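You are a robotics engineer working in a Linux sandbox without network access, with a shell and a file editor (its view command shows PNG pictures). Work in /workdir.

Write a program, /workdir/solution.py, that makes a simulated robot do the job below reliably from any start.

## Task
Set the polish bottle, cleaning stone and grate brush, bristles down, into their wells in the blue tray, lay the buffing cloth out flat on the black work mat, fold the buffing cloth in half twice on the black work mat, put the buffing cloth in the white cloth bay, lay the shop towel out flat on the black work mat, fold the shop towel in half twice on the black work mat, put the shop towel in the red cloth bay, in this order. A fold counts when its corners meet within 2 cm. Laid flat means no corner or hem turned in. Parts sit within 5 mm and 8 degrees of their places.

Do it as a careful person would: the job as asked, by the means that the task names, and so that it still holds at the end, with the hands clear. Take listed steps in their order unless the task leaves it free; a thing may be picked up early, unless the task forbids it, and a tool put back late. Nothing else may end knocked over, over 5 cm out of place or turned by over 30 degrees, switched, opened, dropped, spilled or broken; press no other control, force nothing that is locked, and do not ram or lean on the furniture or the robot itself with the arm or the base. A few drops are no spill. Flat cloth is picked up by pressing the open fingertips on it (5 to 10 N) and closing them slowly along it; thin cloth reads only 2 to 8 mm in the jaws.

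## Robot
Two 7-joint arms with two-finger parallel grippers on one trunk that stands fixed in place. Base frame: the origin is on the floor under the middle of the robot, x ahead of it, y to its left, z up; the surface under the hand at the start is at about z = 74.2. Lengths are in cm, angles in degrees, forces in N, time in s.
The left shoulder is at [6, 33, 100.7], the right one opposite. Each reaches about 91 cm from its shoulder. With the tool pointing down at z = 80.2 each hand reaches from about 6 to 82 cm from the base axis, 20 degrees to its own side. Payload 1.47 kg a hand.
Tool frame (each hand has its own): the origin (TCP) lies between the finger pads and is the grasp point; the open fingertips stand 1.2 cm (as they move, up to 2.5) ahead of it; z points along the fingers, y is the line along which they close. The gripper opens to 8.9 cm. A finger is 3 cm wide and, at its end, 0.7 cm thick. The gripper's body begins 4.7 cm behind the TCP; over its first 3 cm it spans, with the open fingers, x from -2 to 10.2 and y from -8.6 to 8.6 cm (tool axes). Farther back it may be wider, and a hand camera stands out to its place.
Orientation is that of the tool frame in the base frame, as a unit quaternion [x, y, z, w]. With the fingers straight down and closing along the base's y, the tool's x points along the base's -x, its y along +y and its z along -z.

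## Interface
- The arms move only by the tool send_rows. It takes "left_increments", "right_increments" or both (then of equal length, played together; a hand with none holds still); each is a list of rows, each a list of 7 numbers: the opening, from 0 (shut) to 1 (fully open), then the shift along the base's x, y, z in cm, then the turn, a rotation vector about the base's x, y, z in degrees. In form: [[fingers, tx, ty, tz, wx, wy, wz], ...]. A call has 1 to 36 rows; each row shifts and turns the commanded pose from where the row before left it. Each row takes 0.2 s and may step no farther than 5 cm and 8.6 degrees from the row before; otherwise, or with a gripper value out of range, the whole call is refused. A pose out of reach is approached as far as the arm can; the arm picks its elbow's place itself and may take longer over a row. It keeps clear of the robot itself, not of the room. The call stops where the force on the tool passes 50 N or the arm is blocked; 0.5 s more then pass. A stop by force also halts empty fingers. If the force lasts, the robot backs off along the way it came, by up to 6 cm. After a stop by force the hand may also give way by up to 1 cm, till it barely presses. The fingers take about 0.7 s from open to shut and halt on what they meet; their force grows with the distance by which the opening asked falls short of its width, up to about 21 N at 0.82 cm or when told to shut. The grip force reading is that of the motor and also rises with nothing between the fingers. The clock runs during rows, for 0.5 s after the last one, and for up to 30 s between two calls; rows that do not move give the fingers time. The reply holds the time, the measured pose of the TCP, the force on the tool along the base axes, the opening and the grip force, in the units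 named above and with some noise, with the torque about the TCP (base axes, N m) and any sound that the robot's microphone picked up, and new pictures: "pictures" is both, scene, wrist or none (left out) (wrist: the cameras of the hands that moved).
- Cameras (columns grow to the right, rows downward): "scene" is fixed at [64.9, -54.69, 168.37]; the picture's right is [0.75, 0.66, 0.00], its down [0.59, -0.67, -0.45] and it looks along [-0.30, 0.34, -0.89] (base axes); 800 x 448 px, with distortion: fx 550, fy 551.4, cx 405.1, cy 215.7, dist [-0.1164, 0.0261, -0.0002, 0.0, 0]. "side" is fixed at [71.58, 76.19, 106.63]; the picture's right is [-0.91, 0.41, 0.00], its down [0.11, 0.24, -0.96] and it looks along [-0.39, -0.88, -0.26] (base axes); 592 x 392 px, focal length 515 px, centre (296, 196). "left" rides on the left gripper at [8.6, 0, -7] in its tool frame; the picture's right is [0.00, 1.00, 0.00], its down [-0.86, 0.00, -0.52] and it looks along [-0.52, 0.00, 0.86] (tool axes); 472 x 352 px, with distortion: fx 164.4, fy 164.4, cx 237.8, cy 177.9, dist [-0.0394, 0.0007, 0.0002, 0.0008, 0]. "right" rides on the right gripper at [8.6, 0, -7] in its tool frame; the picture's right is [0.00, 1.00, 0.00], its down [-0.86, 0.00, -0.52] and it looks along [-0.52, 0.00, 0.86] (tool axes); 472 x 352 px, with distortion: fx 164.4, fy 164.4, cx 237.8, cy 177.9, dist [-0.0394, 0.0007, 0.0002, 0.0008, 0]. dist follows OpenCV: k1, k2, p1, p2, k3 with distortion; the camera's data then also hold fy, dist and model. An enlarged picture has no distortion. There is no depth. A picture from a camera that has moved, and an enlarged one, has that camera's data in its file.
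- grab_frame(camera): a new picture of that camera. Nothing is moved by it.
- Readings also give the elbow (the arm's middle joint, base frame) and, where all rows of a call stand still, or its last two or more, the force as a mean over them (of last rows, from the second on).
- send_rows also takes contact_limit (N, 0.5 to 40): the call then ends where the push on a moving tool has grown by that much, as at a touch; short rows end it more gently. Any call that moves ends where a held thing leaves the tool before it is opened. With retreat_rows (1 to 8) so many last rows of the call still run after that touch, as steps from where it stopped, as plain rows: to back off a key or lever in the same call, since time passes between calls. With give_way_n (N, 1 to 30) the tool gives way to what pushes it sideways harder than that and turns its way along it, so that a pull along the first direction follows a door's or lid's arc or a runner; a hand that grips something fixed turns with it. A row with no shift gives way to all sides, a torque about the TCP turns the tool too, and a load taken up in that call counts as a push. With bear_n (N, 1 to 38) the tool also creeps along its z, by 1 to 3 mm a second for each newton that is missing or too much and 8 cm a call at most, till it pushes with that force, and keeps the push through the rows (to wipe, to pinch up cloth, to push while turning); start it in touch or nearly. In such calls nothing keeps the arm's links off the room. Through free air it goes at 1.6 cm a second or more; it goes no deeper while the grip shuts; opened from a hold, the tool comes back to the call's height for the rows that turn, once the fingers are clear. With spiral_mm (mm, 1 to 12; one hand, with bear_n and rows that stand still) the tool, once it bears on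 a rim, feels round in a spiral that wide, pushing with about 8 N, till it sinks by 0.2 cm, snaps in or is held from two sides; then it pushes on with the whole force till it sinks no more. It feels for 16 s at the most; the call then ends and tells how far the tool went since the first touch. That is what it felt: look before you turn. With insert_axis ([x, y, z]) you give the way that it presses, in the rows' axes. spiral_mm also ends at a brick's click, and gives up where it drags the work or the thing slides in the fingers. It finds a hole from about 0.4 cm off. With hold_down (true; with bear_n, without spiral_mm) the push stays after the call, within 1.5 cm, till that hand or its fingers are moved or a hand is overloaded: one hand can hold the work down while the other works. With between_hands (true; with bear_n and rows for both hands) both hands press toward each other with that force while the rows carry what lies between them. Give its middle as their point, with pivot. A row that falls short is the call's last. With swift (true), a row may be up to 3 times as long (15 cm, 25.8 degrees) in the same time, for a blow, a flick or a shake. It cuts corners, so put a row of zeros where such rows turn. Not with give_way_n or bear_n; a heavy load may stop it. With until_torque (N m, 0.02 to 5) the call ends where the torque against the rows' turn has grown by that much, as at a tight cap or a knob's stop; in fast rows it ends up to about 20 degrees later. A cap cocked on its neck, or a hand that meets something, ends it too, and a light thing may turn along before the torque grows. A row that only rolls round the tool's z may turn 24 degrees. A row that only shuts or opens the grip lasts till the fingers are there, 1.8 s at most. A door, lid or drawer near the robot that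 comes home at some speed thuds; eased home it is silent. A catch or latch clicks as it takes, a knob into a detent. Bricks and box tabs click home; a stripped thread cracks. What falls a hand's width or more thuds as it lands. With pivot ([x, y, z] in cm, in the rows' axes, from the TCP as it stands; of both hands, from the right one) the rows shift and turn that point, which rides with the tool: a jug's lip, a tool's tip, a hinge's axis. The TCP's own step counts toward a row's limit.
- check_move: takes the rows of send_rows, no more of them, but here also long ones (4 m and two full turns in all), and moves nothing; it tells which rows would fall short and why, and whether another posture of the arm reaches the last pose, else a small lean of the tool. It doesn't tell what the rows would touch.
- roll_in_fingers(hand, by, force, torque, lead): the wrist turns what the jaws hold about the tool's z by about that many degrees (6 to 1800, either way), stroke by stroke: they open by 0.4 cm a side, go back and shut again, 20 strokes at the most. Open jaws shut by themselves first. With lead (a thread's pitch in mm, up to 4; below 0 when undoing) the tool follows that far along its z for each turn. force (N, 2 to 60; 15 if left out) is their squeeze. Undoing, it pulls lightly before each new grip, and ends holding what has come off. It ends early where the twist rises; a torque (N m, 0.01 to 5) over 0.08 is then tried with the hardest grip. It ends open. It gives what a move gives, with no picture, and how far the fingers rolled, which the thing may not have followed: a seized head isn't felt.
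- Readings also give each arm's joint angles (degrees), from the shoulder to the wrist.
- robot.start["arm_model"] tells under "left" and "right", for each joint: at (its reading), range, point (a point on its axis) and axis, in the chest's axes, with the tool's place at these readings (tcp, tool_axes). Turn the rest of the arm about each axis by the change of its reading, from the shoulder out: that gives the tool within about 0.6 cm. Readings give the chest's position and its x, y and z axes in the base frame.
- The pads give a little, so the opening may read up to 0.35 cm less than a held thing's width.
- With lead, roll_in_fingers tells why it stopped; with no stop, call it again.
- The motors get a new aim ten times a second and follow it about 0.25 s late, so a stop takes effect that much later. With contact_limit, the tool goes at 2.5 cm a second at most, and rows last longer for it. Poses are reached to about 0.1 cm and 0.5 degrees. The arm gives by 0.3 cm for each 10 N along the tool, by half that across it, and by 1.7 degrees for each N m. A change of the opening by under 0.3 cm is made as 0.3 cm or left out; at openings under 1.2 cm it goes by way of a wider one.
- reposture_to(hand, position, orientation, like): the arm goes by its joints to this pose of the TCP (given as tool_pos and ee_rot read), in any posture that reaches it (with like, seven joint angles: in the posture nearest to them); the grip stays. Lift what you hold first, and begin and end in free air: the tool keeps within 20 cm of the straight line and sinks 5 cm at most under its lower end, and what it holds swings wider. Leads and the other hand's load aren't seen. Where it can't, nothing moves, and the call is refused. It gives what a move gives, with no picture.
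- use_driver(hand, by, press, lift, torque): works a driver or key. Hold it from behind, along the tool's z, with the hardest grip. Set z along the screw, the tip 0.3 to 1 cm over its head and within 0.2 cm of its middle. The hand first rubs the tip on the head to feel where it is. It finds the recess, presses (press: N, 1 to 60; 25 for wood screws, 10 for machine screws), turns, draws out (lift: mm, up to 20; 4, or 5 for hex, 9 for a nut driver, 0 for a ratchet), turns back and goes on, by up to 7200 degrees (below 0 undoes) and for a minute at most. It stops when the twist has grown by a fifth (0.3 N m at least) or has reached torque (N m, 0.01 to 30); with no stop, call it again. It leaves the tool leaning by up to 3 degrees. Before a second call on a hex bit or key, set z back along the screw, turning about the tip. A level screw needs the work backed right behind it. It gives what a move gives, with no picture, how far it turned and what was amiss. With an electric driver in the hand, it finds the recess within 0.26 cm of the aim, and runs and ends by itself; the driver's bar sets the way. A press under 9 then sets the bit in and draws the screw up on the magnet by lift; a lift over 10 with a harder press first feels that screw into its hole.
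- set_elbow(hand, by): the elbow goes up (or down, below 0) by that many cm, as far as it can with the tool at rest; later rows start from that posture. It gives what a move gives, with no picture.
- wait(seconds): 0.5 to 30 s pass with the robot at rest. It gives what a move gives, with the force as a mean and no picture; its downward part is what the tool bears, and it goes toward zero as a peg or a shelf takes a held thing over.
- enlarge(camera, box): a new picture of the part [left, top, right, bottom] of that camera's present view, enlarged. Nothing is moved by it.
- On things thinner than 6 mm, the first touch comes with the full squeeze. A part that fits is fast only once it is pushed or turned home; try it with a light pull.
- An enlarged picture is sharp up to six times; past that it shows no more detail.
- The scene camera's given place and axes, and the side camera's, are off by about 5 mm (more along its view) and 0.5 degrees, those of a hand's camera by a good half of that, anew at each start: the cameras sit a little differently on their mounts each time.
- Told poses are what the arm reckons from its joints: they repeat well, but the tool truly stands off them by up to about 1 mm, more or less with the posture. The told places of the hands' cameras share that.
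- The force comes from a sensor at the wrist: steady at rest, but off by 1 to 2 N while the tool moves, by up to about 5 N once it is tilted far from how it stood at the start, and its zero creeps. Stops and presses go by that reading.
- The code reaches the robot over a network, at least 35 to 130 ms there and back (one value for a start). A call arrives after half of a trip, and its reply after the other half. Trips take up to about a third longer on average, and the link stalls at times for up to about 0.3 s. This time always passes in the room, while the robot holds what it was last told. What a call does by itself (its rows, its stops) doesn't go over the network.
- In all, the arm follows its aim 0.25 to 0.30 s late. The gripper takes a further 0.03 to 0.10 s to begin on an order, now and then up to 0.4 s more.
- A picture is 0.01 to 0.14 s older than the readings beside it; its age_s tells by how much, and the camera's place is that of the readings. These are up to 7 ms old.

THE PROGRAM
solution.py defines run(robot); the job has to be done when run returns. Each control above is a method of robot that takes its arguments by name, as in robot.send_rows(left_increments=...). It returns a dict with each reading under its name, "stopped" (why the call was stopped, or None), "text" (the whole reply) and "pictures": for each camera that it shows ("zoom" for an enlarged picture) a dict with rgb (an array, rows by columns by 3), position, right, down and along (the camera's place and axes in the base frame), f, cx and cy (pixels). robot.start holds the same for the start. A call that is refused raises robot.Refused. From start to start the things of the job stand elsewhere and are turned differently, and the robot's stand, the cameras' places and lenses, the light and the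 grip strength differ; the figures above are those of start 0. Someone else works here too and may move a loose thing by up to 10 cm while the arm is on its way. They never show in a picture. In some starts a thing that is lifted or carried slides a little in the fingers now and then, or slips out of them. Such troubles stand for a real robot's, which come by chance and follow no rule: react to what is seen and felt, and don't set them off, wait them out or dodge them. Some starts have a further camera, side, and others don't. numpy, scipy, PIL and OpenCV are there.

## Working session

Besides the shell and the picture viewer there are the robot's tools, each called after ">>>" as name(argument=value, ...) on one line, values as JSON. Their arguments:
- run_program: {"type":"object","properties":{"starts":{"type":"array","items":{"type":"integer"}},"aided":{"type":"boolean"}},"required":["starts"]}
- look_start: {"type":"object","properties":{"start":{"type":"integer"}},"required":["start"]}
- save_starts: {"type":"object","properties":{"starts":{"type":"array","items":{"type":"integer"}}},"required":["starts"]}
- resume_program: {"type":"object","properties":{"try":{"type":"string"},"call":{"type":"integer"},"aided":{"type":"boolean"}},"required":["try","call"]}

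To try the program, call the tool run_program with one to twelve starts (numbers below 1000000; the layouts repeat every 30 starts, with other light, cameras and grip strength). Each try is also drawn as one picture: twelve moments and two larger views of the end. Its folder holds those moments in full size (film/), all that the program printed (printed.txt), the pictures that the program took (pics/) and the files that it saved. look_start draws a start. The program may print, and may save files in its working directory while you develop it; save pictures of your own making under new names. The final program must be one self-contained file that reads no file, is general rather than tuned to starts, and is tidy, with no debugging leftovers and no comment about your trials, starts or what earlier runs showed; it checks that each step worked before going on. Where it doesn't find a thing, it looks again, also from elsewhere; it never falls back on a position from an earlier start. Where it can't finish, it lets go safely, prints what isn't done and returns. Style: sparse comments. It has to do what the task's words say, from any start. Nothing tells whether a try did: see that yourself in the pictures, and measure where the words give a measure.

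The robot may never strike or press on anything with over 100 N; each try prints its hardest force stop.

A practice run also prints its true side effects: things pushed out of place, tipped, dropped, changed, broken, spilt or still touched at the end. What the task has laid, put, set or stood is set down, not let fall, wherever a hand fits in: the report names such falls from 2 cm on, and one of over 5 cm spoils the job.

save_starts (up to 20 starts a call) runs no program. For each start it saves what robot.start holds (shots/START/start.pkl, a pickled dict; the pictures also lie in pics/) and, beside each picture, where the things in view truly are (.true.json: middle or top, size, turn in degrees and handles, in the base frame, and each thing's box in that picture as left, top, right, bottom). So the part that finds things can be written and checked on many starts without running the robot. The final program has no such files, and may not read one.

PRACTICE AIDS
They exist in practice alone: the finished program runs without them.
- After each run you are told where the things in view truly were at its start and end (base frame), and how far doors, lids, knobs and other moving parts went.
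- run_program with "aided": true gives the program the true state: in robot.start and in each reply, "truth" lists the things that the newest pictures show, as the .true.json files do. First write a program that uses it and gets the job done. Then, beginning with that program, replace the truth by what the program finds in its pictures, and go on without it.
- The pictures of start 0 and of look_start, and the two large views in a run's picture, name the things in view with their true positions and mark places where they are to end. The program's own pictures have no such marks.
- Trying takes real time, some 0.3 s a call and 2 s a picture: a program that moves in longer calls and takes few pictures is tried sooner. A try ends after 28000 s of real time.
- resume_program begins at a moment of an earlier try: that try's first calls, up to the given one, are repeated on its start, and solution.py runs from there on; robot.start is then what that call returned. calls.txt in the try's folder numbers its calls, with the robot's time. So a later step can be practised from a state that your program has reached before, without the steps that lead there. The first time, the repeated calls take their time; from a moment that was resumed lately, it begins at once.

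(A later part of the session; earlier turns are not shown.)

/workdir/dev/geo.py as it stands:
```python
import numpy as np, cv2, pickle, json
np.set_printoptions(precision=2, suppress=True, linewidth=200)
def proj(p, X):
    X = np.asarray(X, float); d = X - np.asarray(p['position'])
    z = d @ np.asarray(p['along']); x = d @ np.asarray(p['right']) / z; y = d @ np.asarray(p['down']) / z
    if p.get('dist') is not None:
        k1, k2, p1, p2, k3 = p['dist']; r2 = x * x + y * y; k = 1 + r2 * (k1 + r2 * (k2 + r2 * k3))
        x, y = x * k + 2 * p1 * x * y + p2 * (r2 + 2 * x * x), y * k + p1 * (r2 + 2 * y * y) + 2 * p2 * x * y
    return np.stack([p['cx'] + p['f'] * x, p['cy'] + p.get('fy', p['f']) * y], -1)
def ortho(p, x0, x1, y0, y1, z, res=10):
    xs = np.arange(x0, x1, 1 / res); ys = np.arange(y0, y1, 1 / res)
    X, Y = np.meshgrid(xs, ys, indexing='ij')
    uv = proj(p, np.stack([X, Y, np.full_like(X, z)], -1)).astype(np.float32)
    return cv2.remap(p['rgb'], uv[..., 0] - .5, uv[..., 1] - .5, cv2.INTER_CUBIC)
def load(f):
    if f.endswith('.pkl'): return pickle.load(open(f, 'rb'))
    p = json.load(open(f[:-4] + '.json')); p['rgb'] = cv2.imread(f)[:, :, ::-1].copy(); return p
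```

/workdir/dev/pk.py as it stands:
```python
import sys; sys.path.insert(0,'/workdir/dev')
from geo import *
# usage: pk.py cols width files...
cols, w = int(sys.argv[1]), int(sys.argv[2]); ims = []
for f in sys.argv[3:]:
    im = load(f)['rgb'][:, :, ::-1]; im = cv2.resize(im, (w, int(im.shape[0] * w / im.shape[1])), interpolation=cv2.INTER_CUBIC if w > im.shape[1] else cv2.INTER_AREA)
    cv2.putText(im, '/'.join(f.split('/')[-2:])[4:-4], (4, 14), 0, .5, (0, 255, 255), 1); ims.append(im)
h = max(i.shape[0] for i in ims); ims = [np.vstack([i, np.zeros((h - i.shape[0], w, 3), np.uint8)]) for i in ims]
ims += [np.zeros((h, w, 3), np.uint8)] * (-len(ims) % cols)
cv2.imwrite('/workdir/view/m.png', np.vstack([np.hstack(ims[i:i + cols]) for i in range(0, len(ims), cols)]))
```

View /workdir/runs/118_start5/film.png

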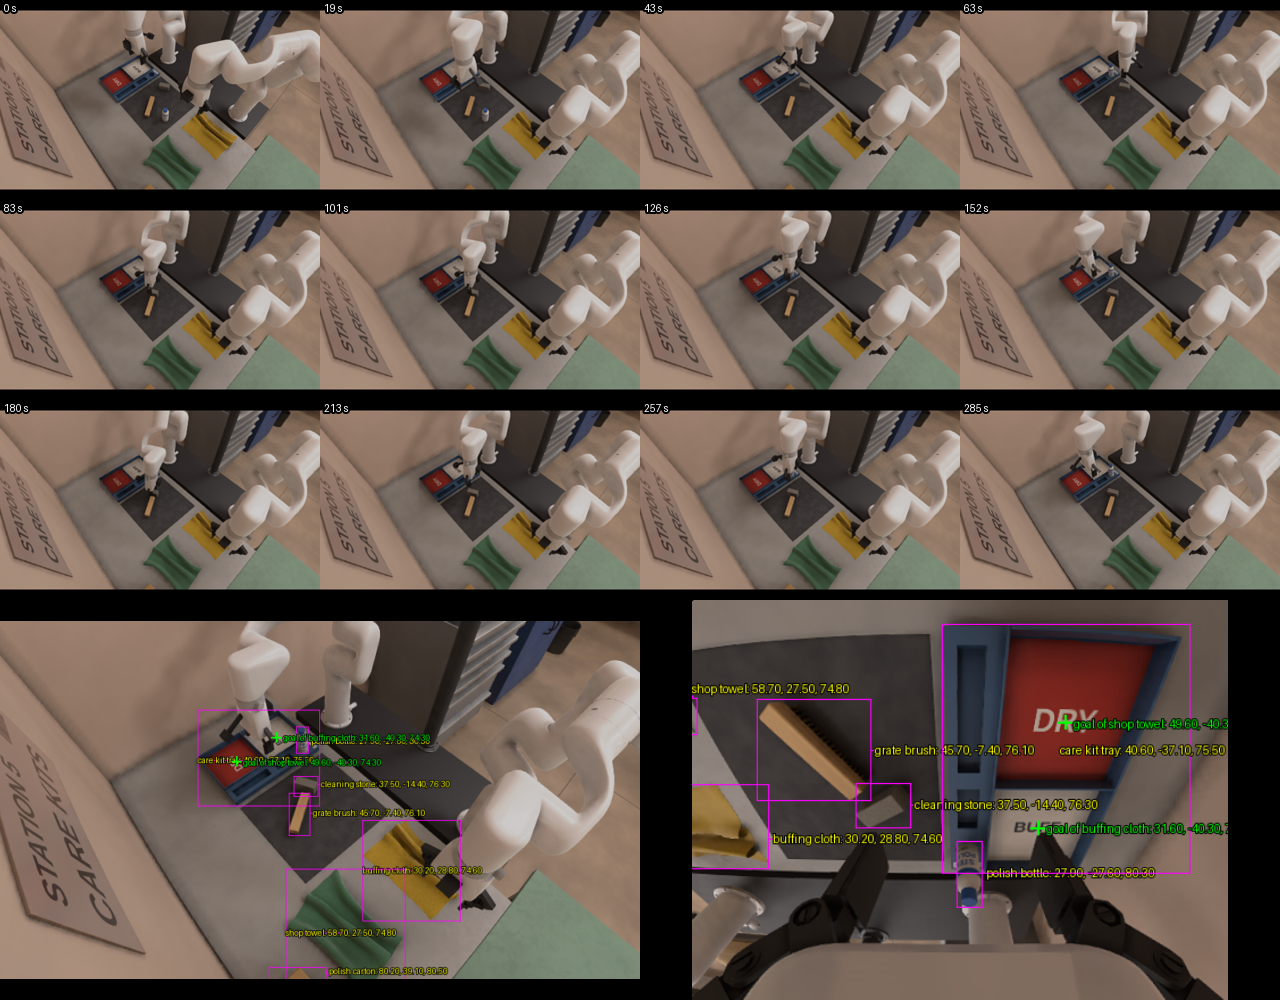

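```bash
cd /workdir && awk '/^pack \(.*shop|^pack \(Cloth\(name=.shop/{f=1} f' runs/118_start12/log.txt | grep -v -E "^ -> fit|^ -> candidates|^candidates" | grep -E "^spread|^iron|^unroll|^fetch|inspect|PRINT|true|see" | cut -c1-260 | head -70; grep -n "^pack" runs/118_start12/log.txt | cut -c1-100
```

```text
inspect ()
      true [[55.1,46.2,74.1],[56.8,20.1,74.2],[78.2,25.4,74.1],[72.8,50.6,74.1]] d [26.2 22.  25.8 18.2 31.1 34.4] open 0.6 top 76.9
 -> inspect [area 435 corners [[57.4, 19.9], [78.2, 24.4], [72.6, 50.9], [55.0, 46.3]] sides [21.28 27.05 18.19 26.54] gaps [0.69 0.32 0.41 0.31]]
fetch ([area 435 corners [[57.4, 19.9], [78.2, 24.4], [72.6, 50.9], [55.0, 46.3]] sides [21.28 27.05 18.19 26.54] gaps [0.69 0.32 0.41 0.31]])
inspect ()
      true [[53.2,43.9,74.1],[40.2,19.9,74.3],[68.0,17.6,74.1],[70.2,45.0,74.1]] d [27.3 27.9 27.5 17.  30.2 39.1] open 0.88 top 75.9
 -> inspect [area 641 corners [[40.0, 20.2], [67.9, 18.0], [70.3, 45.0], [48.6, 45.8]] sides [27.98 27.13 21.63 27.02] gaps [0.62 0.23 0.32 0.19]]
fetch ([area 641 corners [[40.0, 20.2], [67.9, 18.0], [70.3, 45.0], [48.6, 45.8]] sides [27.98 27.13 21.63 27.02] gaps [0.62 0.23 0.32 0.19]])
inspect ()
      true [[46.3,42.2,74.1],[30.3,20.1,74.3],[58.1,15.8,74.1],[63.0,41.5,74.1]] d [27.3 28.1 26.2 16.7 28.9 39.1] open 0.87 top 75.9
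 -> inspect [area 636 corners [[30.1, 20.2], [58.1, 15.2], [62.8, 41.4], [41.9, 44.8]] sides [28.45 26.67 21.23 27.27] gaps [0.57 0.58 0.2  0.24]]
fetch ([area 636 corners [[30.1, 20.2], [58.1, 15.2], [62.8, 41.4], [41.9, 44.8]] sides [28.45 26.67 21.23 27.27] gaps [0.57 0.58 0.2  0.24]])
inspect ()
      true [[46.3,42.2,74.1],[30.2,20.2,74.4],[56.0,15.8,74.1],[62.8,41.3,74.1]] d [27.3 26.2 26.4 16.5 28.1 38.8] open 0.86 top 75.9
 -> inspect [area 624 corners [[30.0, 20.3], [55.4, 14.8], [62.9, 41.3], [41.9, 45.1]] sides [26.04 27.59 21.4  27.52] gaps [0.58 1.07 0.39 0.22]]
spread ([area 624 corners [[30.0, 20.3], [55.4, 14.8], [62.9, 41.3], [41.9, 45.1]] sides [26.04 27.59 21.4  27.52] gaps [0.58 1.07 0.39 0.22]])
inspect ()
      true [[38.6,13.7,74.3],[40.4,-13.6,74.6],[57.5,-11.9,75.4],[58.9,15.6,75.4]] d [27.4 17.2 27.5 20.4 31.8 34.6] open 0.83 top 75.6
 -> inspect [area 624 corners [[40.2, -13.9], [62.7, -13.0], [62.8, 15.5], [38.4, 13.8]] sides [22.51 28.47 24.52 27.8 ] gaps [0.23 0.21 0.92 0.32]]
spread ([area 624 corners [[40.2, -13.9], [62.7, -13.0], [62.8, 15.5], [38.4, 13.8]] sides [22.51 28.47 24.52 27.8 ] gaps [0.23 0.21 0.92 0.32]])
inspect ()
      true [[39.4,14.6,74.3],[40.6,-13.2,74.6],[58.6,-11.8,75.4],[59.8,15.6,74.6]] d [27.8 18.1 27.4 20.4 32.7 34.6] open 0.82 top 75.8
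 -> inspect [area 639 corners [[40.5, -13.5], [63.3, -13.0], [63.6, 15.5], [39.1, 14.6]] sides [22.8  28.45 24.51 28.11] gaps [0.14 0.5  1.17 0.25]]
spread ([area 639 corners [[40.5, -13.5], [63.3, -13.0], [63.6, 15.5], [39.1, 14.6]] sides [22.8  28.45 24.51 28.11] gaps [0.14 0.5  1.17 0.25]])
inspect ()
      true [[40.7,14.8,74.3],[40.8,-13.0,74.6],[59.6,-12.4,75.2],[61.7,15.2,74.6]] d [27.8 18.8 27.7 21.  33.1 35.1] open 0.86 top 75.8
 -> inspect [area 653 corners [[40.7, -13.3], [64.4, -13.3], [65.0, 15.2], [40.4, 14.9]] sides [23.78 28.53 24.64 28.21] gaps [0.21 0.29 0.76 0.23]]
unroll ([area 653 corners [[40.7, -13.3], [64.4, -13.3], [65.0, 15.2], [40.4, 14.9]] sides [23.78 28.53 24.64 28.21] gaps [0.21 0.29 0.76 0.23]] {1:[ 4.   -0.07] 2:[3.74 0.12]})
inspect ()
      true [[40.8,13.5,74.3],[43.4,-14.2,74.6],[65.8,-12.5,75.5],[62.8,15.0,74.6]] d [27.8 22.5 27.7 22.1 36.1 35.1] open 0.86 top 75.7
 -> inspect [area 671 corners [[43.2, -14.5], [68.7, -12.6], [65.9, 15.1], [40.5, 13.6]] sides [25.54 27.88 25.44 28.22] gaps [0.15 0.29 0.69 0.29]]
inspect ()
      true [[39.0,13.5,74.3],[41.5,-14.4,74.6],[63.3,-12.9,74.8],[61.6,14.9,74.5]] d [28.  21.9 27.9 22.6 35.9 35.5] open 0.89 top 75.8
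 -> inspect [area 682 corners [[41.3, -14.7], [66.2, -13.2], [64.7, 15.1], [38.8, 13.6]] sides [25.   28.29 25.95 28.42] gaps [0.22 0.35 0.78 0.27]]
spread ([area 682 corners [[41.3, -14.7], [66.2, -13.2], [64.7, 15.1], [38.8, 13.6]] sides [25.   28.29 25.95 28.42] gaps [0.22 0.35 0.78 0.27]])
inspect ()
      true [[39.2,13.7,74.3],[42.8,-13.7,74.6],[60.1,-12.1,74.5],[61.3,14.7,74.7]] d [27.6 17.4 26.8 22.1 33.2 33.9] open 0.83 top 76.0
 -> inspect [area 629 corners [[42.0, -13.9], [64.3, -13.1], [64.6, 14.7], [38.9, 13.7]] sides [22.32 27.81 25.67 27.79] gaps [0.56 0.43 0.76 0.28]]
spread ([area 629 corners [[42.0, -13.9], [64.3, -13.1], [64.6, 14.7], [38.9, 13.7]] sides [22.32 27.81 25.67 27.79] gaps [0.56 0.43 0.76 0.28]])
inspect ()
      true [[40.3,15.3,74.3],[41.4,-12.7,74.6],[61.6,-11.6,74.5],[61.9,14.9,76.0]] d [28.  20.2 26.5 21.7 34.3 34.4] open 0.86 top 76.0
 -> inspect [area 661 corners [[41.2, -12.9], [65.5, -12.7], [65.3, 14.6], [40.1, 15.3]] sides [24.29 27.25 25.16 28.21] gaps [0.05 0.81 0.53 0.23]]
unroll ([area 661 corners [[41.2, -12.9], [65.5, -12.7], [65.3, 14.6], [40.1, 15.3]] sides [24.29 27.25 25.16 28.21] gaps [0.05 0.81 0.53 0.23]] {1:[ 4.15 -0.8 ] 2:[3.09 0.56]})
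inspect ()
      true [[40.6,14.6,74.3],[42.4,-13.2,74.6],[70.0,-11.3,75.4],[67.2,15.2,74.4]] d [27.9 27.7 26.7 26.6 39.2 37.7] open 0.98 top 75.5
 -> inspect [area 742 corners [[42.3, -13.5], [70.9, -11.7], [67.4, 14.9], [40.3, 14.7]] sides [28.66 26.93 27.07 28.33] gaps [0.15 0.38 0.37 0.35]]
spread ([area 742 corners [[42.3, -13.5], [70.9, -11.7], [67.4, 14.9], [40.3, 14.7]] sides [28.66 26.93 27.07 28.33] gaps [0.15 0.38 0.37 0.35]])
inspect ()
      true [[41.5,17.1,74.3],[36.6,-10.1,74.7],[63.8,-11.9,75.4],[63.6,15.0,74.3]] d [27.6 27.3 26.9 22.2 36.6 36.9] open 0.9 top 76.2
 -> inspect [area 683 corners [[36.2, -10.5], [64.7, -12.6], [63.7, 14.6], [41.3, 16.5]] sides [28.59 27.18 22.5  27.56] gaps [0.27 0.41 0.37 0.16]]
spread ([area 683 corners [[36.2, -10.5], [64.7, -12.6], [63.7, 14.6], [41.3, 16.5]] sides [28.59 27.18 22.5  27.56] gaps [0.27 0.41 0.37 0.16]])
inspect ()
      true [[39.8,18.1,74.1],[37.7,-9.9,74.7],[65.5,-10.4,74.7],[64.2,15.5,75.3]] d [28.1 27.8 25.9 24.6 38.4 36.7] open 0.92 top 75.7
 -> inspect [area 701 corners [[37.4, -10.2], [66.1, -11.5], [64.8, 15.3], [39.8, 18.0]] sides [28.67 26.77 25.16 28.28] gaps [0.21 0.94 0.27 0.16]]
spread ([area 701 corners [[37.4, -10.2], [66.1, -11.5], [64.8, 15.3], [39.8, 18.0]] sides [28.67 26.77 25.16 28.28] gaps [0.21 0.94 0.27 0.16]])
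inspect ()
      true [[36.6,16.6,74.3],[35.9,-11.5,74.7],[63.7,-11.7,75.0],[63.7,15.3,74.5]] d [28.1 27.8 27.  27.1 39.2 38.6] open 0.98 top 75.6
 -> inspect [area 745 corners [[35.7, -11.8], [64.2, -12.4], [63.7, 15.2], [36.4, 16.4]] sides [28.58 27.59 27.41 28.26] gaps [0.04 0.46 0.29 0.33]]
spread ([area 745 corners [[35.7, -11.8], [64.2, -12.4], [63.7, 15.2], [36.4, 16.4]] sides [28.58 27.59 27.41 28.26] gaps [0.04 0.46 0.29 0.33]])
inspect ()
      true [[38.6,17.4,74.1],[36.0,-10.5,74.7],[63.6,-11.8,75.2],[64.2,14.8,74.5]] d [28.  27.6 26.6 25.7 38.5 37.9] open 0.96 top 75.7
 -> inspect [area 726 corners [[35.7, -10.8], [64.2, -12.8], [64.3, 14.8], [38.6, 17.2]] sides [28.61 27.53 25.79 28.22] gaps [0.22 0.57 0.26 0.16]]
spread ([area 726 corners [[35.7, -10.8], [64.2, -12.8], [64.3, 14.8], [38.6, 17.2]] sides [28.61 27.53 25.79 28.22] gaps [0.22 0.57 0.26 0.16]])
inspect ()
      true [[39.6,17.2,74.2],[36.1,-10.5,74.6],[63.5,-12.1,74.9],[64.4,14.8,74.3]] d [27.9 27.4 26.9 24.9 37.8 38. ] open 0.94 top 76.5
 -> inspect [area 710 corners [[35.8, -10.7], [64.2, -13.0], [64.7, 14.7], [39.5, 17.1]] sides [28.48 27.7  25.28 28.01] gaps [0.26 0.72 0.47 0.22]]
spread ([area 710 corners [[35.8, -10.7], [64.2, -13.0], [64.7, 14.7], [39.5, 17.1]] sides [28.48 27.7  25.28 28.01] gaps [0.26 0.72 0.47 0.22]])
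inspect ()
      true [[39.6,17.7,74.1],[35.9,-10.0,74.6],[63.3,-12.0,74.7],[64.4,15.0,74.3]] d [28.  27.5 27.  24.9 38.  37.9] open 0.94 top 76.3
 -> inspect [area 713 corners [[35.5, -10.3], [63.7, -12.8], [64.7, 14.8], [39.5, 17.6]] sides [28.3  27.67 25.41 28.12] gaps [0.22 0.59 0.52 0.17]]
220:pack (buffing cloth)
476:pack (shop towel)
```

```bash
cd /workdir && for s in 6 13; do echo == $s; grep -n -B12 -A8 -E "PRINT.*(force|blocked)" runs/118_start$s/log.txt | grep -v -E "^[0-9]*.? -> fit" | cut -c1-330 | head -70; done
```

```text
== 6
268-   #102 look left
269-      true [[28.3,5.8,74.3],[27.8,-22.2,74.3],[55.9,-23.1,74.3],[56.0,4.3,74.3]] d [28.  28.1 27.4 27.7 40.  38.7] open 1.0 top 74.9
270-   #103 look right
271- -> inspect [area 743 corners [[28.0, -22.0], [55.7, -23.3], [55.9, 4.1], [28.1, 5.6]] sides [27.78 27.39 27.79 27.62] gaps [0.14 0.36 0.56 0.18]]
272-RESULT yellow flat #103 open 1.0 top 74.9 [[28.3,5.8,74.3],[27.8,-22.2,74.3],[55.9,-23.1,74.3],[56.0,4.3,74.3]]
273-RESULT   seen area 743 sides [27.8 27.4 27.8 27.6] gaps [0.1 0.4 0.6 0.2] corners [[28.0,-22.0],[55.7,-23.3],[55.9,4.1],[28.1,5.6]]
274-STATE 103 {'tray': ([40.63595864485242, -42.076047579218255, 76.3499980265441], 0.023298472614004268), 'mat': ([40.638674461787176, -11.119086587403979, 74.20000234120214], 0.05466041180905713), 'mounts': {'left': ([-0.030325607635447865, -0.10140180973455994, -0.297808988909476, 0.0402983818482686, -0.03876223779816654, -0.
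275-first_fold ([area 743 corners [[28.0, -22.0], [55.7, -23.3], [55.9, 4.1], [28.1, 5.6]] sides [27.78 27.39 27.79 27.62] gaps [0.14 0.36 0.56 0.18]])
276-crimp ([area 743 corners [[28.0, -22.0], [55.7, -23.3], [55.9, 4.1], [28.1, 5.6]] sides [27.78 27.39 27.79 27.62] gaps [0.14 0.36 0.56 0.18]])
277-   #104 t190.1 send  r [ 29.72 -20.08  81.78] F[-0.1, -0.3, -0.3] op 0.0 gf 22.7 ey -37 j7 -146 J[34, -24, -6, 168, -4] 
278-   #105 t191.5 send  r [ 29.87 -20.12  76.85] F[0.1, -0.2, 0.2] op 2.81 gf 0.0 ey -34 j7 -147 J[34, -11, -7, 169, -3] 
279-   #106 t192.7 send {'bear_n': 6} r [ 29.89 -20.07  76.9 ] F[0.2, -0.4, 0.9] op 2.4 gf 0.1 ey -34 j7 -147 J[34, -11, -7, 169, -3] 4 (right hand): the force on the tool passed its limit at 50
280:PRINT buffing cloth: stopped in row 4 (right hand): the force on the tool passed its limit at 50 N (the readings are from after the stop); the commanded pose is now the measured one
281-withdraw ()
282-   #107 t195.1 send  l [42.33  2.91 94.06] F[-0.3, 0.1, 0.3] op 1.8 gf 0.1 ey 29 j7 130 J[47, 2, -8, 119, 0] 
283-   #108 t197.9 send  l [41.99 37.99 97.98] F[-0.5, -0.2, 0.2] op 1.8 gf 0.1 ey 42 j7 9 J[38, -28, -40, 135, -19] 
284-   #109 t199.4 repo {'hand': 'left', 'position': [41.99, 37.99, 97.98], 'orientation': [1.0, 0.0, 0.001, 0.0], 'like': [7.893712887858538, -21.832266628890874, 0.0, 135.2, 0.0, 68.4, 9.1]} l [42.   38.03 97.98] F[-0.1, 0.0, 0.4] op 1.8 gf 0.1 ey 34 j7 -5 J[2, -22, -9, 136, -4] 
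285-   #110 t201.8 send  r [ 29.89 -20.05  83.99] F[0.6, -0.2, -0.2] op 1.8 gf 0.1 ey -39 j7 -146 J[34, -28, -6, 166, -4] 
286-inspect ()
287-   #111 t205.8 send  l [42.06  2.83 94.01] F[-0.5, 0.2, 0.0] op 1.8 gf 0.0 ey 29 j7 130 J[10, 2, 31, 119, -1] r [ 42.15 -21.15  93.95] F[0.4, 0.2, -0.3] op 1.8 gf 0.1 ey -34 j7 -73 J[16, -15, 2, 137, 1] 
288-   #112 look left
== 13
605- -> aim {right:[[43.01 -7.43] yaw -183]}
606-   #271 t450.6 send  r [43.02 -7.55 77.89] F[0.3, -0.4, 0.2] op 4.55 gf 0.1 ey -29 j7 -40 J[17, 14, 10, 140, 76] 
607-   #272 t453.8 send  l [43.75  7.13 85.93] F[0.4, 0.2, -0.4] op 1.82 gf 0.0 ey 29 j7 124 J[12, 7, 23, 129, -4] 
608-   #273 t455.6 send  l [43.6   2.7  77.57] F[-0.1, 0.0, 0.5] op 0.0 gf 21.5 ey 28 j7 116 J[12, 20, 24, 132, 6] 
609-   #274 t456.6 send {'bear_n': 3, 'hold_down': True} l [43.61  2.71 77.36] F[-0.3, -0.1, 0.1] op 0.0 gf 21.0 ey 28 j7 116 J[12, 20, 24, 132, 6] 
610-   #275 t457.8 send {'bear_n': 12, 'hold_down': True} l [43.77  2.36 77.12] F[-1.1, 2.7, 12.2] op 0.0 gf 21.2 ey 28 j7 117 J[13, 21, 23, 131, 5] 
611-scoop ([[43.01 -7.43] yaw -183])
612-   #276 t462.0 send  r [43.1  -6.42 77.11] F[0.0, 2.3, 1.5] op 1.29 gf 2.8 ey -28 j7 -40 J[18, 16, 11, 138, 77] 
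613-   #277 t462.8 send  r [42.96 -6.6  76.91] F[0.1, 7.1, 1.0] op 0.43 gf 9.5 ey -28 j7 -41 J[18, 16, 11, 138, 78] 
614-   #278 t463.6 send  r [42.99 -6.55 76.95] F[-0.3, 7.2, 3.7] op 0.36 gf 25.8 ey -28 j7 -41 J[18, 16, 11, 138, 78] 
615-RESULT   hook closed op 0.36 0.0 gf 25.8
616-   #279 t465.5 send  l [43.82  8.66 82.21] F[0.2, 0.2, 0.3] op 0.0 gf 21.8 ey 30 j7 107 J[6, 8, 24, 136, 11] 7 (left hand): the force on the tool passed its limit at 50 
617:PRINT buffing cloth: stopped in row 7 (left hand): the force on the tool passed its limit at 50 N (the readings are from after the stop); the commanded pose is now the measured one
618-withdraw ()
619-   #280 t466.3 send  r [42.98 -4.89 77.68] F[0.5, -0.6, 0.5] op 0.17 gf 26.1 ey -28 j7 -42 J[18, 16, 12, 137, 80] 
620-   #281 t468.1 send  l [43.87  9.05 84.04] F[0.5, 0.1, -0.6] op 1.82 gf 0.0 ey 30 j7 106 J[5, 5, 24, 136, 12] 
621-   #282 t472.2 send  l [41.88 37.88 98.01] F[0.6, 0.2, -0.1] op 1.82 gf 0.0 ey 34 j7 -5 J[2, -22, -8, 136, -3] 
622-   #283 t479.1 send  r [42.89 -6.15 83.99] F[0.4, -0.2, 0.0] op 1.75 gf 0.0 ey -30 j7 -30 J[17, 4, 10, 141, 68] 
623-inspect ()
624-   #284 t484.0 send  l [43.34 10.94 94.1 ] F[0.4, 0.1, -0.1] op 1.82 gf 0.0 ey 31 j7 118 J[4, -6, 26, 127, 3] r [ 43.4  -13.15  93.98] F[0.3, -0.2, 0.1] op 1.75 gf 0.1 ey -32 j7 -63 J[20, -7, 7, 130, 1] 
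625-   #285 look left
--
674-   #313 t532.8 send  r [43.33 -5.83 76.88] F[0.0, 5.9, 1.0] op 0.82 gf 25.4 ey -28 j7 -40 J[17, 18, 11, 136, 70] 
675-   #314 t534.9 send  r [43.29 -5.75 76.97] F[0.7, 0.6, 1.5] op 1.29 gf 1.1 ey -28 j7 -40 J[17, 18, 11, 136, 70] 
676-   #315 t535.9 send  r [43.31 -5.65 76.92] F[-0.3, 1.8, 1.0] op 0.79 gf 25.1 ey -28 j7 -40 J[17, 18, 11, 136, 70] 
677-   #316 t537.2 send  r [43.28 -5.78 76.95] F[0.0, 0.5, 2.1] op 1.16 gf 6.9 ey -28 j7 -41 J[17, 18, 11, 136, 71] 
678-   #317 t538.2 send  r [43.32 -5.64 76.94] F[-0.1, 2.1, 1.0] op 0.76 gf 25.7 ey -28 j7 -40 J[17, 18, 11, 136, 70] 
679-   #318 t539.6 send  r [43.27 -5.69 76.92] F[0.3, 1.4, 0.5] op 0.92 gf 20.5 ey -28 j7 -40 J[17, 18, 11, 136, 70] 
680-   #319 t540.6 send  r [43.29 -5.68 76.93] F[0.2, 2.0, 0.6] op 0.82 gf 23.1 ey -28 j7 -40 J[17, 18, 11, 136, 71] 
681-RESULT   hook closed op 0.82 0.0 gf 23.1
682-   #320 t544.8 send  r [43.41 -6.59 76.87] F[0.3, 1.4, 1.0] op 0.96 gf 1.6 ey -28 j7 -40 J[16, 18, 10, 136, 69] 
683-   #321 t546.1 send  r [43.41 -6.23 77.08] F[-0.3, 1.3, 4.1] op 0.33 gf 25.6 ey -28 j7 -40 J[16, 18, 11, 136, 70] 
684-RESULT   hook closed op 0.33 0.0 gf 25.6
685-   #322 t547.8 send  l [42.31  6.82 80.04] F[0.6, 0.8, 0.1] op 0.0 gf 19.8 ey 30 j7 115 J[2, 11, 31, 140, 12] 6 (left hand): the force on the tool passed its limit at 50 
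686:PRINT buffing cloth: stopped in row 6 (left hand): the force on the tool passed its limit at 50 N (the readings are from after the stop); the commanded pose is now the measured one
687-withdraw ()
688-   #323 t548.6 send  r [43.24 -5.23 77.31] F[0.7, -0.2, 0.9] op 0.23 gf 26.6 ey -28 j7 -41 J[17, 18, 12, 135, 71] 
689-   #324 t550.4 send  l [42.33  7.13 84.03] F[0.1, 0.0, 1.0] op 1.82 gf 0.0 ey 30 j7 112 J[1, 4, 32, 139, 16] 
690-   #325 t554.0 send  l [41.93 38.03 97.95] F[0.3, 0.1, 0.1] op 1.82 gf 0.0 ey 33 j7 -6 J[-2, -21, -6, 136, -2] 
691-   #326 t556.2 send  r [43.29 -6.44 83.94] F[0.3, -0.2, -0.2] op 1.85 gf 0.0 ey -30 j7 -29 J[16, 6, 9, 138, 60] 
692-inspect ()
693-   #327 t560.1 send  l [42.49 12.29 94.  ] F[0.6, 0.0, 0.7] op 1.82 gf 0.0 ey 30 j7 116 J[-1, -9, 30, 130, 5] r [ 42.44 -11.57  94.02] F[0.1, -0.2, 0.1] op 1.85 gf 0.1 ey -32 j7 -60 J[23, -7, 8, 129, 1] 
694-   #328 look left
```

```bash
cd /workdir && grep -r -i "hardest" runs/118_start13 runs/118_start6 --include=*.txt | head; grep -E "^RESULT" runs/118_start13/log.txt | cut -c1-200 | head -50; ls runs/118_start13/v2[6-9]*.pkl runs/118_start13/v3[0-3]*.pkl
```

```text
RESULT variant {'g_trims': ((0.6, 1.3), (0, 0.1))}
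RESULT yellow flat #131 open 1.0 top 74.7 [[34.9,5.6,74.3],[34.7,-22.3,74.3],[62.7,-23.2,74.3],[62.7,4.2,74.3]]
RESULT   seen area 740 sides [27.6 27.6 28.  27.7] gaps [0.2 0.3 0.7 0.2] corners [[34.8,-22.2],[62.5,-23.6],[63.1,4.0],[35.2,5.5]]
RESULT yellow fold1 #151 [0.6,0.4,1.2] [-0.5,0.1,1.1] max 1.4
RESULT   seen area 345 sides [13.4 25.9 14.  28.2] gaps [0.3 0.5 0.4 0.7] corners [[35.5,-22.5],[48.9,-21.5],[48.2,4.5],[34.2,5.7]]
RESULT   hook right op 0.36 2.38 gf 25.9
RESULT   hook left op 0.36 0.2 gf 25.8
RESULT   behind 0.0 336
RESULT yellow fold2 #178 c0 [35.0,5.5,74.3] rel [[0.8,0.3,1.6],[0.9,1.7,0.7],[-0.5,-0.3,1.1]] max 2.5 xy 2.4
RESULT   seen area 187 sides [14.6 13.8 14.7 13.6] gaps [0.7 0.6 1.3 1.2] corners [[33.7,-7.4],[48.3,-7.0],[49.2,6.8],[34.5,6.3]]
RESULT   corners gap 2.1 shift [0.8,-1.0] err c0 [-0.2,-0.0] c1 [-0.2,-0.1] c2 [-0.4,-0.2]
RESULT yellow square #188 c0 [35.0,5.5,74.3] rel [[-0.1,-0.8,1.7],[0.9,1.7,0.7],[-0.6,-0.3,0.9]] max 2.9 xy 2.7
RESULT   corners gap 2.6 shift [0.0,0.8] err c0 [-0.2,-0.0] c1 [0.0,-0.1] c2 [-0.3,-0.2]
RESULT yellow square #197 c0 [35.0,5.5,74.3] rel [[0.1,-0.2,1.6],[0.9,1.7,0.7],[-0.5,-0.3,1.1]] max 2.5 xy 2.4
RESULT   corners gap 2.1 shift [0.0,-0.2] err c0 [-0.2,-0.0] c1 [-0.1,-0.0] c2 [-0.3,-0.1]
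RESULT   hook closed op 0.23 0.0 gf 25.6
RESULT yellow scooped #222 c0 [35.0,5.5,74.3] rel [[0.9,-0.3,1.5],[1.2,1.7,0.7],[-0.3,-0.3,1.1]] max 2.5 xy 2.5
RESULT   behind 7.400000095367432 120
RESULT yellow fold2 #233 c0 [37.4,5.3,74.3] rel [[0.4,0.3,1.5],[1.4,2.1,0.7],[-0.4,-0.1,1.0]] max 2.9 xy 2.8
RESULT   seen area 182 sides [14.4 13.6 14.6 14.6] gaps [1.3 0.6 0.5 1.5] corners [[34.1,-7.5],[48.5,-7.9],[52.1,5.1],[37.6,6.7]]
RESULT   corners gap 4.1 shift [3.4,-1.0] err c0 [2.2,-0.1] c1 [-0.2,-0.0] c2 [-0.4,-0.2]
RESULT yellow square #243 c0 [37.4,5.3,74.3] rel [[-3.2,-0.7,1.3],[0.3,2.0,0.7],[-1.3,-0.1,0.4]] max 4.5 xy 4.4
RESULT   corners gap 3.1 shift [-0.6,1.0] err c0 [2.2,-0.1] c1 [-0.2,0.0] c2 [-0.2,-0.1]
RESULT yellow square #252 c0 [37.4,5.3,74.3] rel [[-2.2,0.2,1.5],[0.3,2.1,0.7],[-1.2,-0.1,0.4]] max 3.2 xy 3.1
RESULT   corners gap 2.6 shift [0.4,-0.4] err c0 [2.2,-0.1] c1 [-0.2,-0.0] c2 [-0.6,-0.2]
RESULT yellow square #261 c0 [37.4,5.3,74.3] rel [[-2.7,-0.3,1.5],[0.1,2.0,0.7],[-1.3,-0.2,0.4]] max 3.7 xy 3.6
RESULT   corners gap 2.7 shift [0.0,0.4] err c0 [2.2,-0.1] c1 [-0.1,0.0] c2 [-0.3,-0.1]
RESULT   hook closed op 0.36 0.0 gf 25.8
RESULT yellow fold2 #286 c0 [37.2,5.4,74.3] rel [[-1.7,0.7,1.4],[-0.6,3.3,0.4],[-1.5,0.4,0.1]] max 3.4 xy 3.4
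RESULT   seen area 184 sides [14.  13.6 14.1 15.6] gaps [1.4 1.5 1.4 0.8] corners [[34.5,-7.2],[48.4,-6.0],[50.4,7.5],[36.2,8.3]]
RESULT   corners gap 2.7 shift [-0.6,2.4] err c0 [1.3,2.8] c1 [-0.2,-0.0] c2 [-0.4,-0.2]
RESULT   hook closed op 0.79 0.0 gf 25.3
RESULT   hook closed op 0.82 0.0 gf 23.1
RESULT   hook closed op 0.33 0.0 gf 25.6
RESULT yellow fold2 #329 c0 [37.2,5.4,74.3] rel [[-1.3,-0.2,1.3],[-0.6,3.0,0.3],[-1.6,0.3,0.1]] max 3.4 xy 3.3
RESULT   seen area 180 sides [13.8 12.4 14.1 16.6] gaps [2.  1.7 1.  1.1] corners [[34.9,-8.2],[48.6,-6.1],[50.0,6.2],[36.1,8.3]]
RESULT   corners gap 3.4 shift [0.4,4.0] err c0 [1.4,2.7] c1 [-0.1,-0.0]
RESULT   hook closed op 0.33 0.0 gf 26.1
RESULT yellow scooped #351 c0 [37.2,5.4,74.3] rel [[-1.4,-0.6,1.3],[-0.6,2.9,0.3],[-1.6,0.2,0.2]] max 3.7 xy 3.6
RESULT yellow over #358 c0 [44.2,-38.8,90.9] rel [[1.1,-2.0,0.8],[-0.6,-2.1,-3.0],[0.0,-0.9,-0.6]] max 4.2 xy 2.3
RESULT yellow bay #362 c0 [37.0,-36.5,75.7] rel [[-0.1,-5.7,-1.2],[-3.6,-4.2,-1.2],[-0.6,-2.0,-1.2]] max 5.8 xy 5.7
RESULT   seen area 162 sides [15.6  8.1 16.1 15.4] gaps [2.4 0.5 0.7 1.5] corners [[33.0,-50.0],[48.6,-49.2],[50.9,-41.4],[36.1,-34.9]]
RESULT packed False
RESULT green flat #405 open 1.0 top 74.8 [[34.4,5.0,74.3],[34.4,-22.8,74.6],[62.5,-22.8,74.3],[62.4,4.9,74.3]]
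RESULT   seen area 772 sides [28.4 27.9 28.6 28.2] gaps [0.2 0.3 0.4 0.3] corners [[34.2,-23.1],[62.6,-23.2],[63.0,4.7],[34.4,5.2]]
RESULT green fold1 #428 [-0.1,0.5,1.1] [1.0,0.8,1.2] max 1.8
RESULT   seen area 384 sides [14.3 28.3 14.3 28.2] gaps [0.3 0.3 0.6 0.6] corners [[33.8,-22.7],[48.1,-23.6],[48.7,4.7],[34.4,5.5]]
RESULT   hook right op 0.26 2.38 gf 25.5
RESULT   hook left op 0.23 0.43 gf 26.4
RESULT   behind 0.0 336
runs/118_start13/v261.pkl
runs/118_start13/v263.pkl
runs/118_start13/v264.pkl
runs/118_start13/v266.pkl
runs/118_start13/v268.pkl
runs/118_start13/v270.pkl
runs/118_start13/v285.pkl
runs/118_start13/v286.pkl
runs/118_start13/v289.pkl
runs/118_start13/v290.pkl
runs/118_start13/v292.pkl
runs/118_start13/v294.pkl
runs/118_start13/v296.pkl
runs/118_start13/v328.pkl
runs/118_start13/v329.pkl
runs/118_start13/v332.pkl
runs/118_start13/v333.pkl
runs/118_start13/v335.pkl
runs/118_start13/v337.pkl
runs/118_start13/v339.pkl
```

```bash
cd /workdir && awk '/^pack \(.*shop/{f=1} f' runs/118_start12/log.txt | grep -E "^spread|^iron|^unroll|^fetch|PRINT|-> inspect" | cut -c1-160 | tail -26 | grep -v "^spread"; grep -n -E "look (left|right)" runs/118_start12/log.txt | tail -60 | awk '{printf "%s ", $2}'; ls runs/118_start12/*.pkl | tail -70 | xargs -n1 basename | tr '\n' ' '
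```

```text
 -> inspect [area 683 corners [[36.2, -10.5], [64.7, -12.6], [63.7, 14.6], [41.3, 16.5]] sides [28.59 27.18 22.5  27.56] gaps [0.27 0.41 0.37 0.16]]
 -> inspect [area 701 corners [[37.4, -10.2], [66.1, -11.5], [64.8, 15.3], [39.8, 18.0]] sides [28.67 26.77 25.16 28.28] gaps [0.21 0.94 0.27 0.16]]
 -> inspect [area 745 corners [[35.7, -11.8], [64.2, -12.4], [63.7, 15.2], [36.4, 16.4]] sides [28.58 27.59 27.41 28.26] gaps [0.04 0.46 0.29 0.33]]
 -> inspect [area 726 corners [[35.7, -10.8], [64.2, -12.8], [64.3, 14.8], [38.6, 17.2]] sides [28.61 27.53 25.79 28.22] gaps [0.22 0.57 0.26 0.16]]
 -> inspect [area 710 corners [[35.8, -10.7], [64.2, -13.0], [64.7, 14.7], [39.5, 17.1]] sides [28.48 27.7  25.28 28.01] gaps [0.26 0.72 0.47 0.22]]
 -> inspect [area 713 corners [[35.5, -10.3], [63.7, -12.8], [64.7, 14.8], [39.5, 17.6]] sides [28.3  27.67 25.41 28.12] gaps [0.22 0.59 0.52 0.17]]
 -> inspect [area 736 corners [[35.5, -10.8], [63.4, -12.7], [64.7, 14.7], [38.0, 17.3]] sides [27.94 27.49 26.81 28.21] gaps [0.24 0.54 0.36 0.27]]
 -> inspect [area 730 corners [[35.6, -10.7], [63.4, -12.7], [64.5, 15.0], [38.4, 16.6]] sides [27.83 27.66 26.11 27.51] gaps [0.16 0.55 0.36 0.15]]
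 -> inspect [area 733 corners [[35.6, -10.7], [63.5, -12.9], [64.9, 14.8], [38.6, 16.6]] sides [27.98 27.74 26.37 27.55] gaps [0.11 0.71 0.51 0.25]]
 -> inspect [area 726 corners [[35.6, -10.6], [63.5, -12.8], [64.7, 15.0], [38.9, 16.7]] sides [28.03 27.82 25.81 27.46] gaps [0.17 0.56 0.58 0.17]]
 -> inspect [area 707 corners [[36.0, -10.6], [63.4, -13.0], [64.6, 15.0], [40.2, 17.2]] sides [27.48 27.99 24.51 28.1 ] gaps [0.18 0.38 0.45 0.21]]
 -> inspect [area 731 corners [[38.6, -13.5], [65.3, -12.3], [63.1, 15.4], [35.9, 14.4]] sides [26.73 27.79 27.21 28.09] gaps [0.07 0.38 0.31 0.17]]
iron ([area 731 corners [[38.6, -13.5], [65.3, -12.3], [63.1, 15.4], [35.9, 14.4]] sides [26.73 27.79 27.21 28.09] gaps [0.07 0.38 0.31 0.17]])
PRINT {cloth.name} is not folded in its bay')
#299 #300 #302 #303 #316 #317 #319 #320 #333 #334 #338 #339 #342 #343 #356 #357 #359 #360 #373 #374 #376 #377 #390 #391 #393 #394 #407 #408 #410 #411 #424 #425 #428 #429 #442 #443 #445 #446 #459 #460 #462 #463 #476 #477 #479 #480 #493 #494 #496 #497 #510 #511 #513 #514 #529 #530 #533 #534 #551 #552 v254.pkl v255.pkl v268.pkl v269.pkl v271.pkl v272.pkl v287.pkl v288.pkl v292.pkl v293.pkl v299.pkl v300.pkl v302.pkl v303.pkl v316.pkl v317.pkl v319.pkl v320.pkl v333.pkl v334.pkl v338.pkl v339.pkl v342.pkl v343.pkl v356.pkl v357.pkl v359.pkl v360.pkl v373.pkl v374.pkl v376.pkl v377.pkl v390.pkl v391.pkl v393.pkl v394.pkl v407.pkl v408.pkl v410.pkl v411.pkl v424.pkl v425.pkl v428.pkl v429.pkl v442.pkl v443.pkl v445.pkl v446.pkl v459.pkl v460.pkl v462.pkl v463.pkl v476.pkl v477.pkl v479.pkl v480.pkl v493.pkl v494.pkl v496.pkl v497.pkl v510.pkl v511.pkl v513.pkl v514.pkl v529.pkl v530.pkl v533.pkl v534.pkl v551.pkl v552.pkl 
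```

```bash
cd /workdir && python3 dev/pk.py 3 460 runs/118_start13/v266.pkl runs/118_start13/v270.pkl runs/118_start13/v285.pkl runs/118_start13/v286.pkl runs/118_start13/v289.pkl runs/118_start13/v328.pkl; sed -n 560,606p runs/118_start13/log.txt | cut -c1-220 | grep -v "^ -> fit"
```

```text
RESULT   corners gap 3.1 shift [-0.6,1.0] err c0 [2.2,-0.1] c1 [-0.2,0.0] c2 [-0.2,-0.1]
   #247 t416.0 send  r [39.61  0.48 90.04] F[0.3, -0.1, 0.2] op 0.0 gf 21.7 ey -28 j7 64 J[27, 6, 18, 122, -2] 
   #248 t418.1 send  r [39.64  0.43 77.33] F[0.3, -0.2, 0.2] op 0.0 gf 21.0 ey -24 j7 69 J[29, 20, 15, 128, -10] 
   #249 t419.7 send {'bear_n': 3} r [40.5   1.36 76.93] F[-0.2, -0.8, 2.2] op 0.0 gf 21.4 ey -24 j7 70 J[30, 23, 15, 125, -10] 
   #250 t420.9 send  r [40.32  1.35 79.9 ] F[0.3, -0.3, 0.0] op 0.0 gf 21.3 ey -25 j7 68 J[29, 18, 16, 125, -8] 
   #251 t422.1 send  r [39.64  0.4  89.94] F[0.0, -0.2, -0.1] op 0.0 gf 20.6 ey -28 j7 64 J[27, 6, 18, 122, -2] 
TAG 
   #252 look right
      true [[37.4,5.3,74.3],[35.2,5.5,75.8],[37.7,7.4,75.0],[36.2,5.2,74.7]] d [2.7 3.2 2.7 1.3 2.2 1.5] open 0.26 top 78.0
RESULT yellow square #252 c0 [37.4,5.3,74.3] rel [[-2.2,0.2,1.5],[0.3,2.1,0.7],[-1.2,-0.1,0.4]] max 3.2 xy 3.1
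   #253 t425.6 send  r [36.88 -5.72 92.12] F[-0.2, -0.4, 0.1] op 0.0 gf 21.1 ey -31 j7 -51 J[26, -8, 15, 133, 2] 
   #254 look right
   #255 zoom right
CLOSE2 yellow square right 255 [35.17, 5.46] [[-0.954, 0.3], [0.107, 0.994]]
RESULT   corners gap 2.6 shift [0.4,-0.4] err c0 [2.2,-0.1] c1 [-0.2,-0.0] c2 [-0.6,-0.2]
   #256 t429.2 send  r [37.61  2.06 89.98] F[0.2, -0.2, 0.2] op 0.0 gf 21.3 ey -28 j7 67 J[28, 6, 21, 122, -2] 
   #257 t431.2 send  r [37.48  2.16 77.33] F[0.1, -0.1, 0.2] op 0.0 gf 20.7 ey -24 j7 74 J[30, 20, 18, 128, -11] 
   #258 t432.6 send {'bear_n': 3} r [37.01  1.8  76.92] F[0.4, 0.2, 1.7] op 0.0 gf 20.9 ey -24 j7 74 J[31, 20, 17, 129, -12] 
   #259 t433.8 send  r [36.95  1.75 79.85] F[0.2, -0.1, 0.0] op 0.0 gf 21.0 ey -25 j7 72 J[30, 16, 19, 129, -9] 
   #260 t435.0 send  r [37.49  2.13 90.04] F[-0.1, -0.3, 0.1] op 0.0 gf 20.7 ey -28 j7 67 J[28, 5, 20, 123, -2] 
TAG 
   #261 look right
      true [[37.4,5.3,74.3],[34.7,5.0,75.8],[37.5,7.3,75.0],[36.1,5.1,74.7]] d [3.1 3.7 2.6 1.4 2.1 1.8] open 0.27 top 78.1
RESULT yellow square #261 c0 [37.4,5.3,74.3] rel [[-2.7,-0.3,1.5],[0.1,2.0,0.7],[-1.3,-0.2,0.4]] max 3.7 xy 3.6
   #262 t438.5 send  r [37.   -5.75 92.04] F[0.0, -0.1, 0.2] op 0.0 gf 21.1 ey -31 j7 -51 J[25, -8, 16, 133, 3] 
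   #263 look right
   #264 zoom right
CLOSE2 yellow square right 264 [35.17, 5.46] [[-0.954, 0.3], [0.107, 0.994]]
RESULT   corners gap 2.7 shift [0.0,0.4] err c0 [2.2,-0.1] c1 [-0.1,0.0] c2 [-0.3,-0.1]
 -> square_up 2.65
put_away ([area 182 corners [[34.1, -7.5], [48.5, -7.9], [52.1, 5.1], [37.6, 6.7]] sides [14.41 13.55 14.62 14.64] gaps [1.29 0.57 0.51 1.48]] 0)
refit_tray ()
   #265 t441.7 send  r [ 54.63 -36.05  95.99] F[-0.1, -0.2, 0.0] op 0.0 gf 20.8 ey -33 j7 -94 J[5, 4, -9, 114, 1] 
   #266 look right
   #267 t445.3 send  r [ 54.64 -31.31  94.02] F[0.1, -0.1, 0.1] op 0.0 gf 21.5 ey -32 j7 1 J[10, 5, -9, 116, 1] 
   #268 look right
 -> refit_tray ( )
lift_packet ([area 182 corners [[34.1, -7.5], [48.5, -7.9], [52.1, 5.1], [37.6, 6.7]] sides [14.41 13.55 14.62 14.64] gaps [1.29 0.57 0.51 1.48]] 0)
aim ([area 182 corners [[34.1, -7.5], [48.5, -7.9], [52.1, 5.1], [37.6, 6.7]] sides [14.41 13.55 14.62 14.64] gaps [1.29 0.57 0.51 1.48]] )
   #269 t448.1 send  r [43.04 -6.58 85.94] F[0.1, 0.0, -0.1] op 0.0 gf 21.7 ey -29 j7 40 J[28, 6, 8, 129, -1] 
   #270 look right
 -> aim {right:[[43.01 -7.43] yaw -183]}
   #271 t450.6 send  r [43.02 -7.55 77.89] F[0.3, -0.4, 0.2] op 4.55 gf 0.1 ey -29 j7 -40 J[17, 14, 10, 140, 76] 
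```

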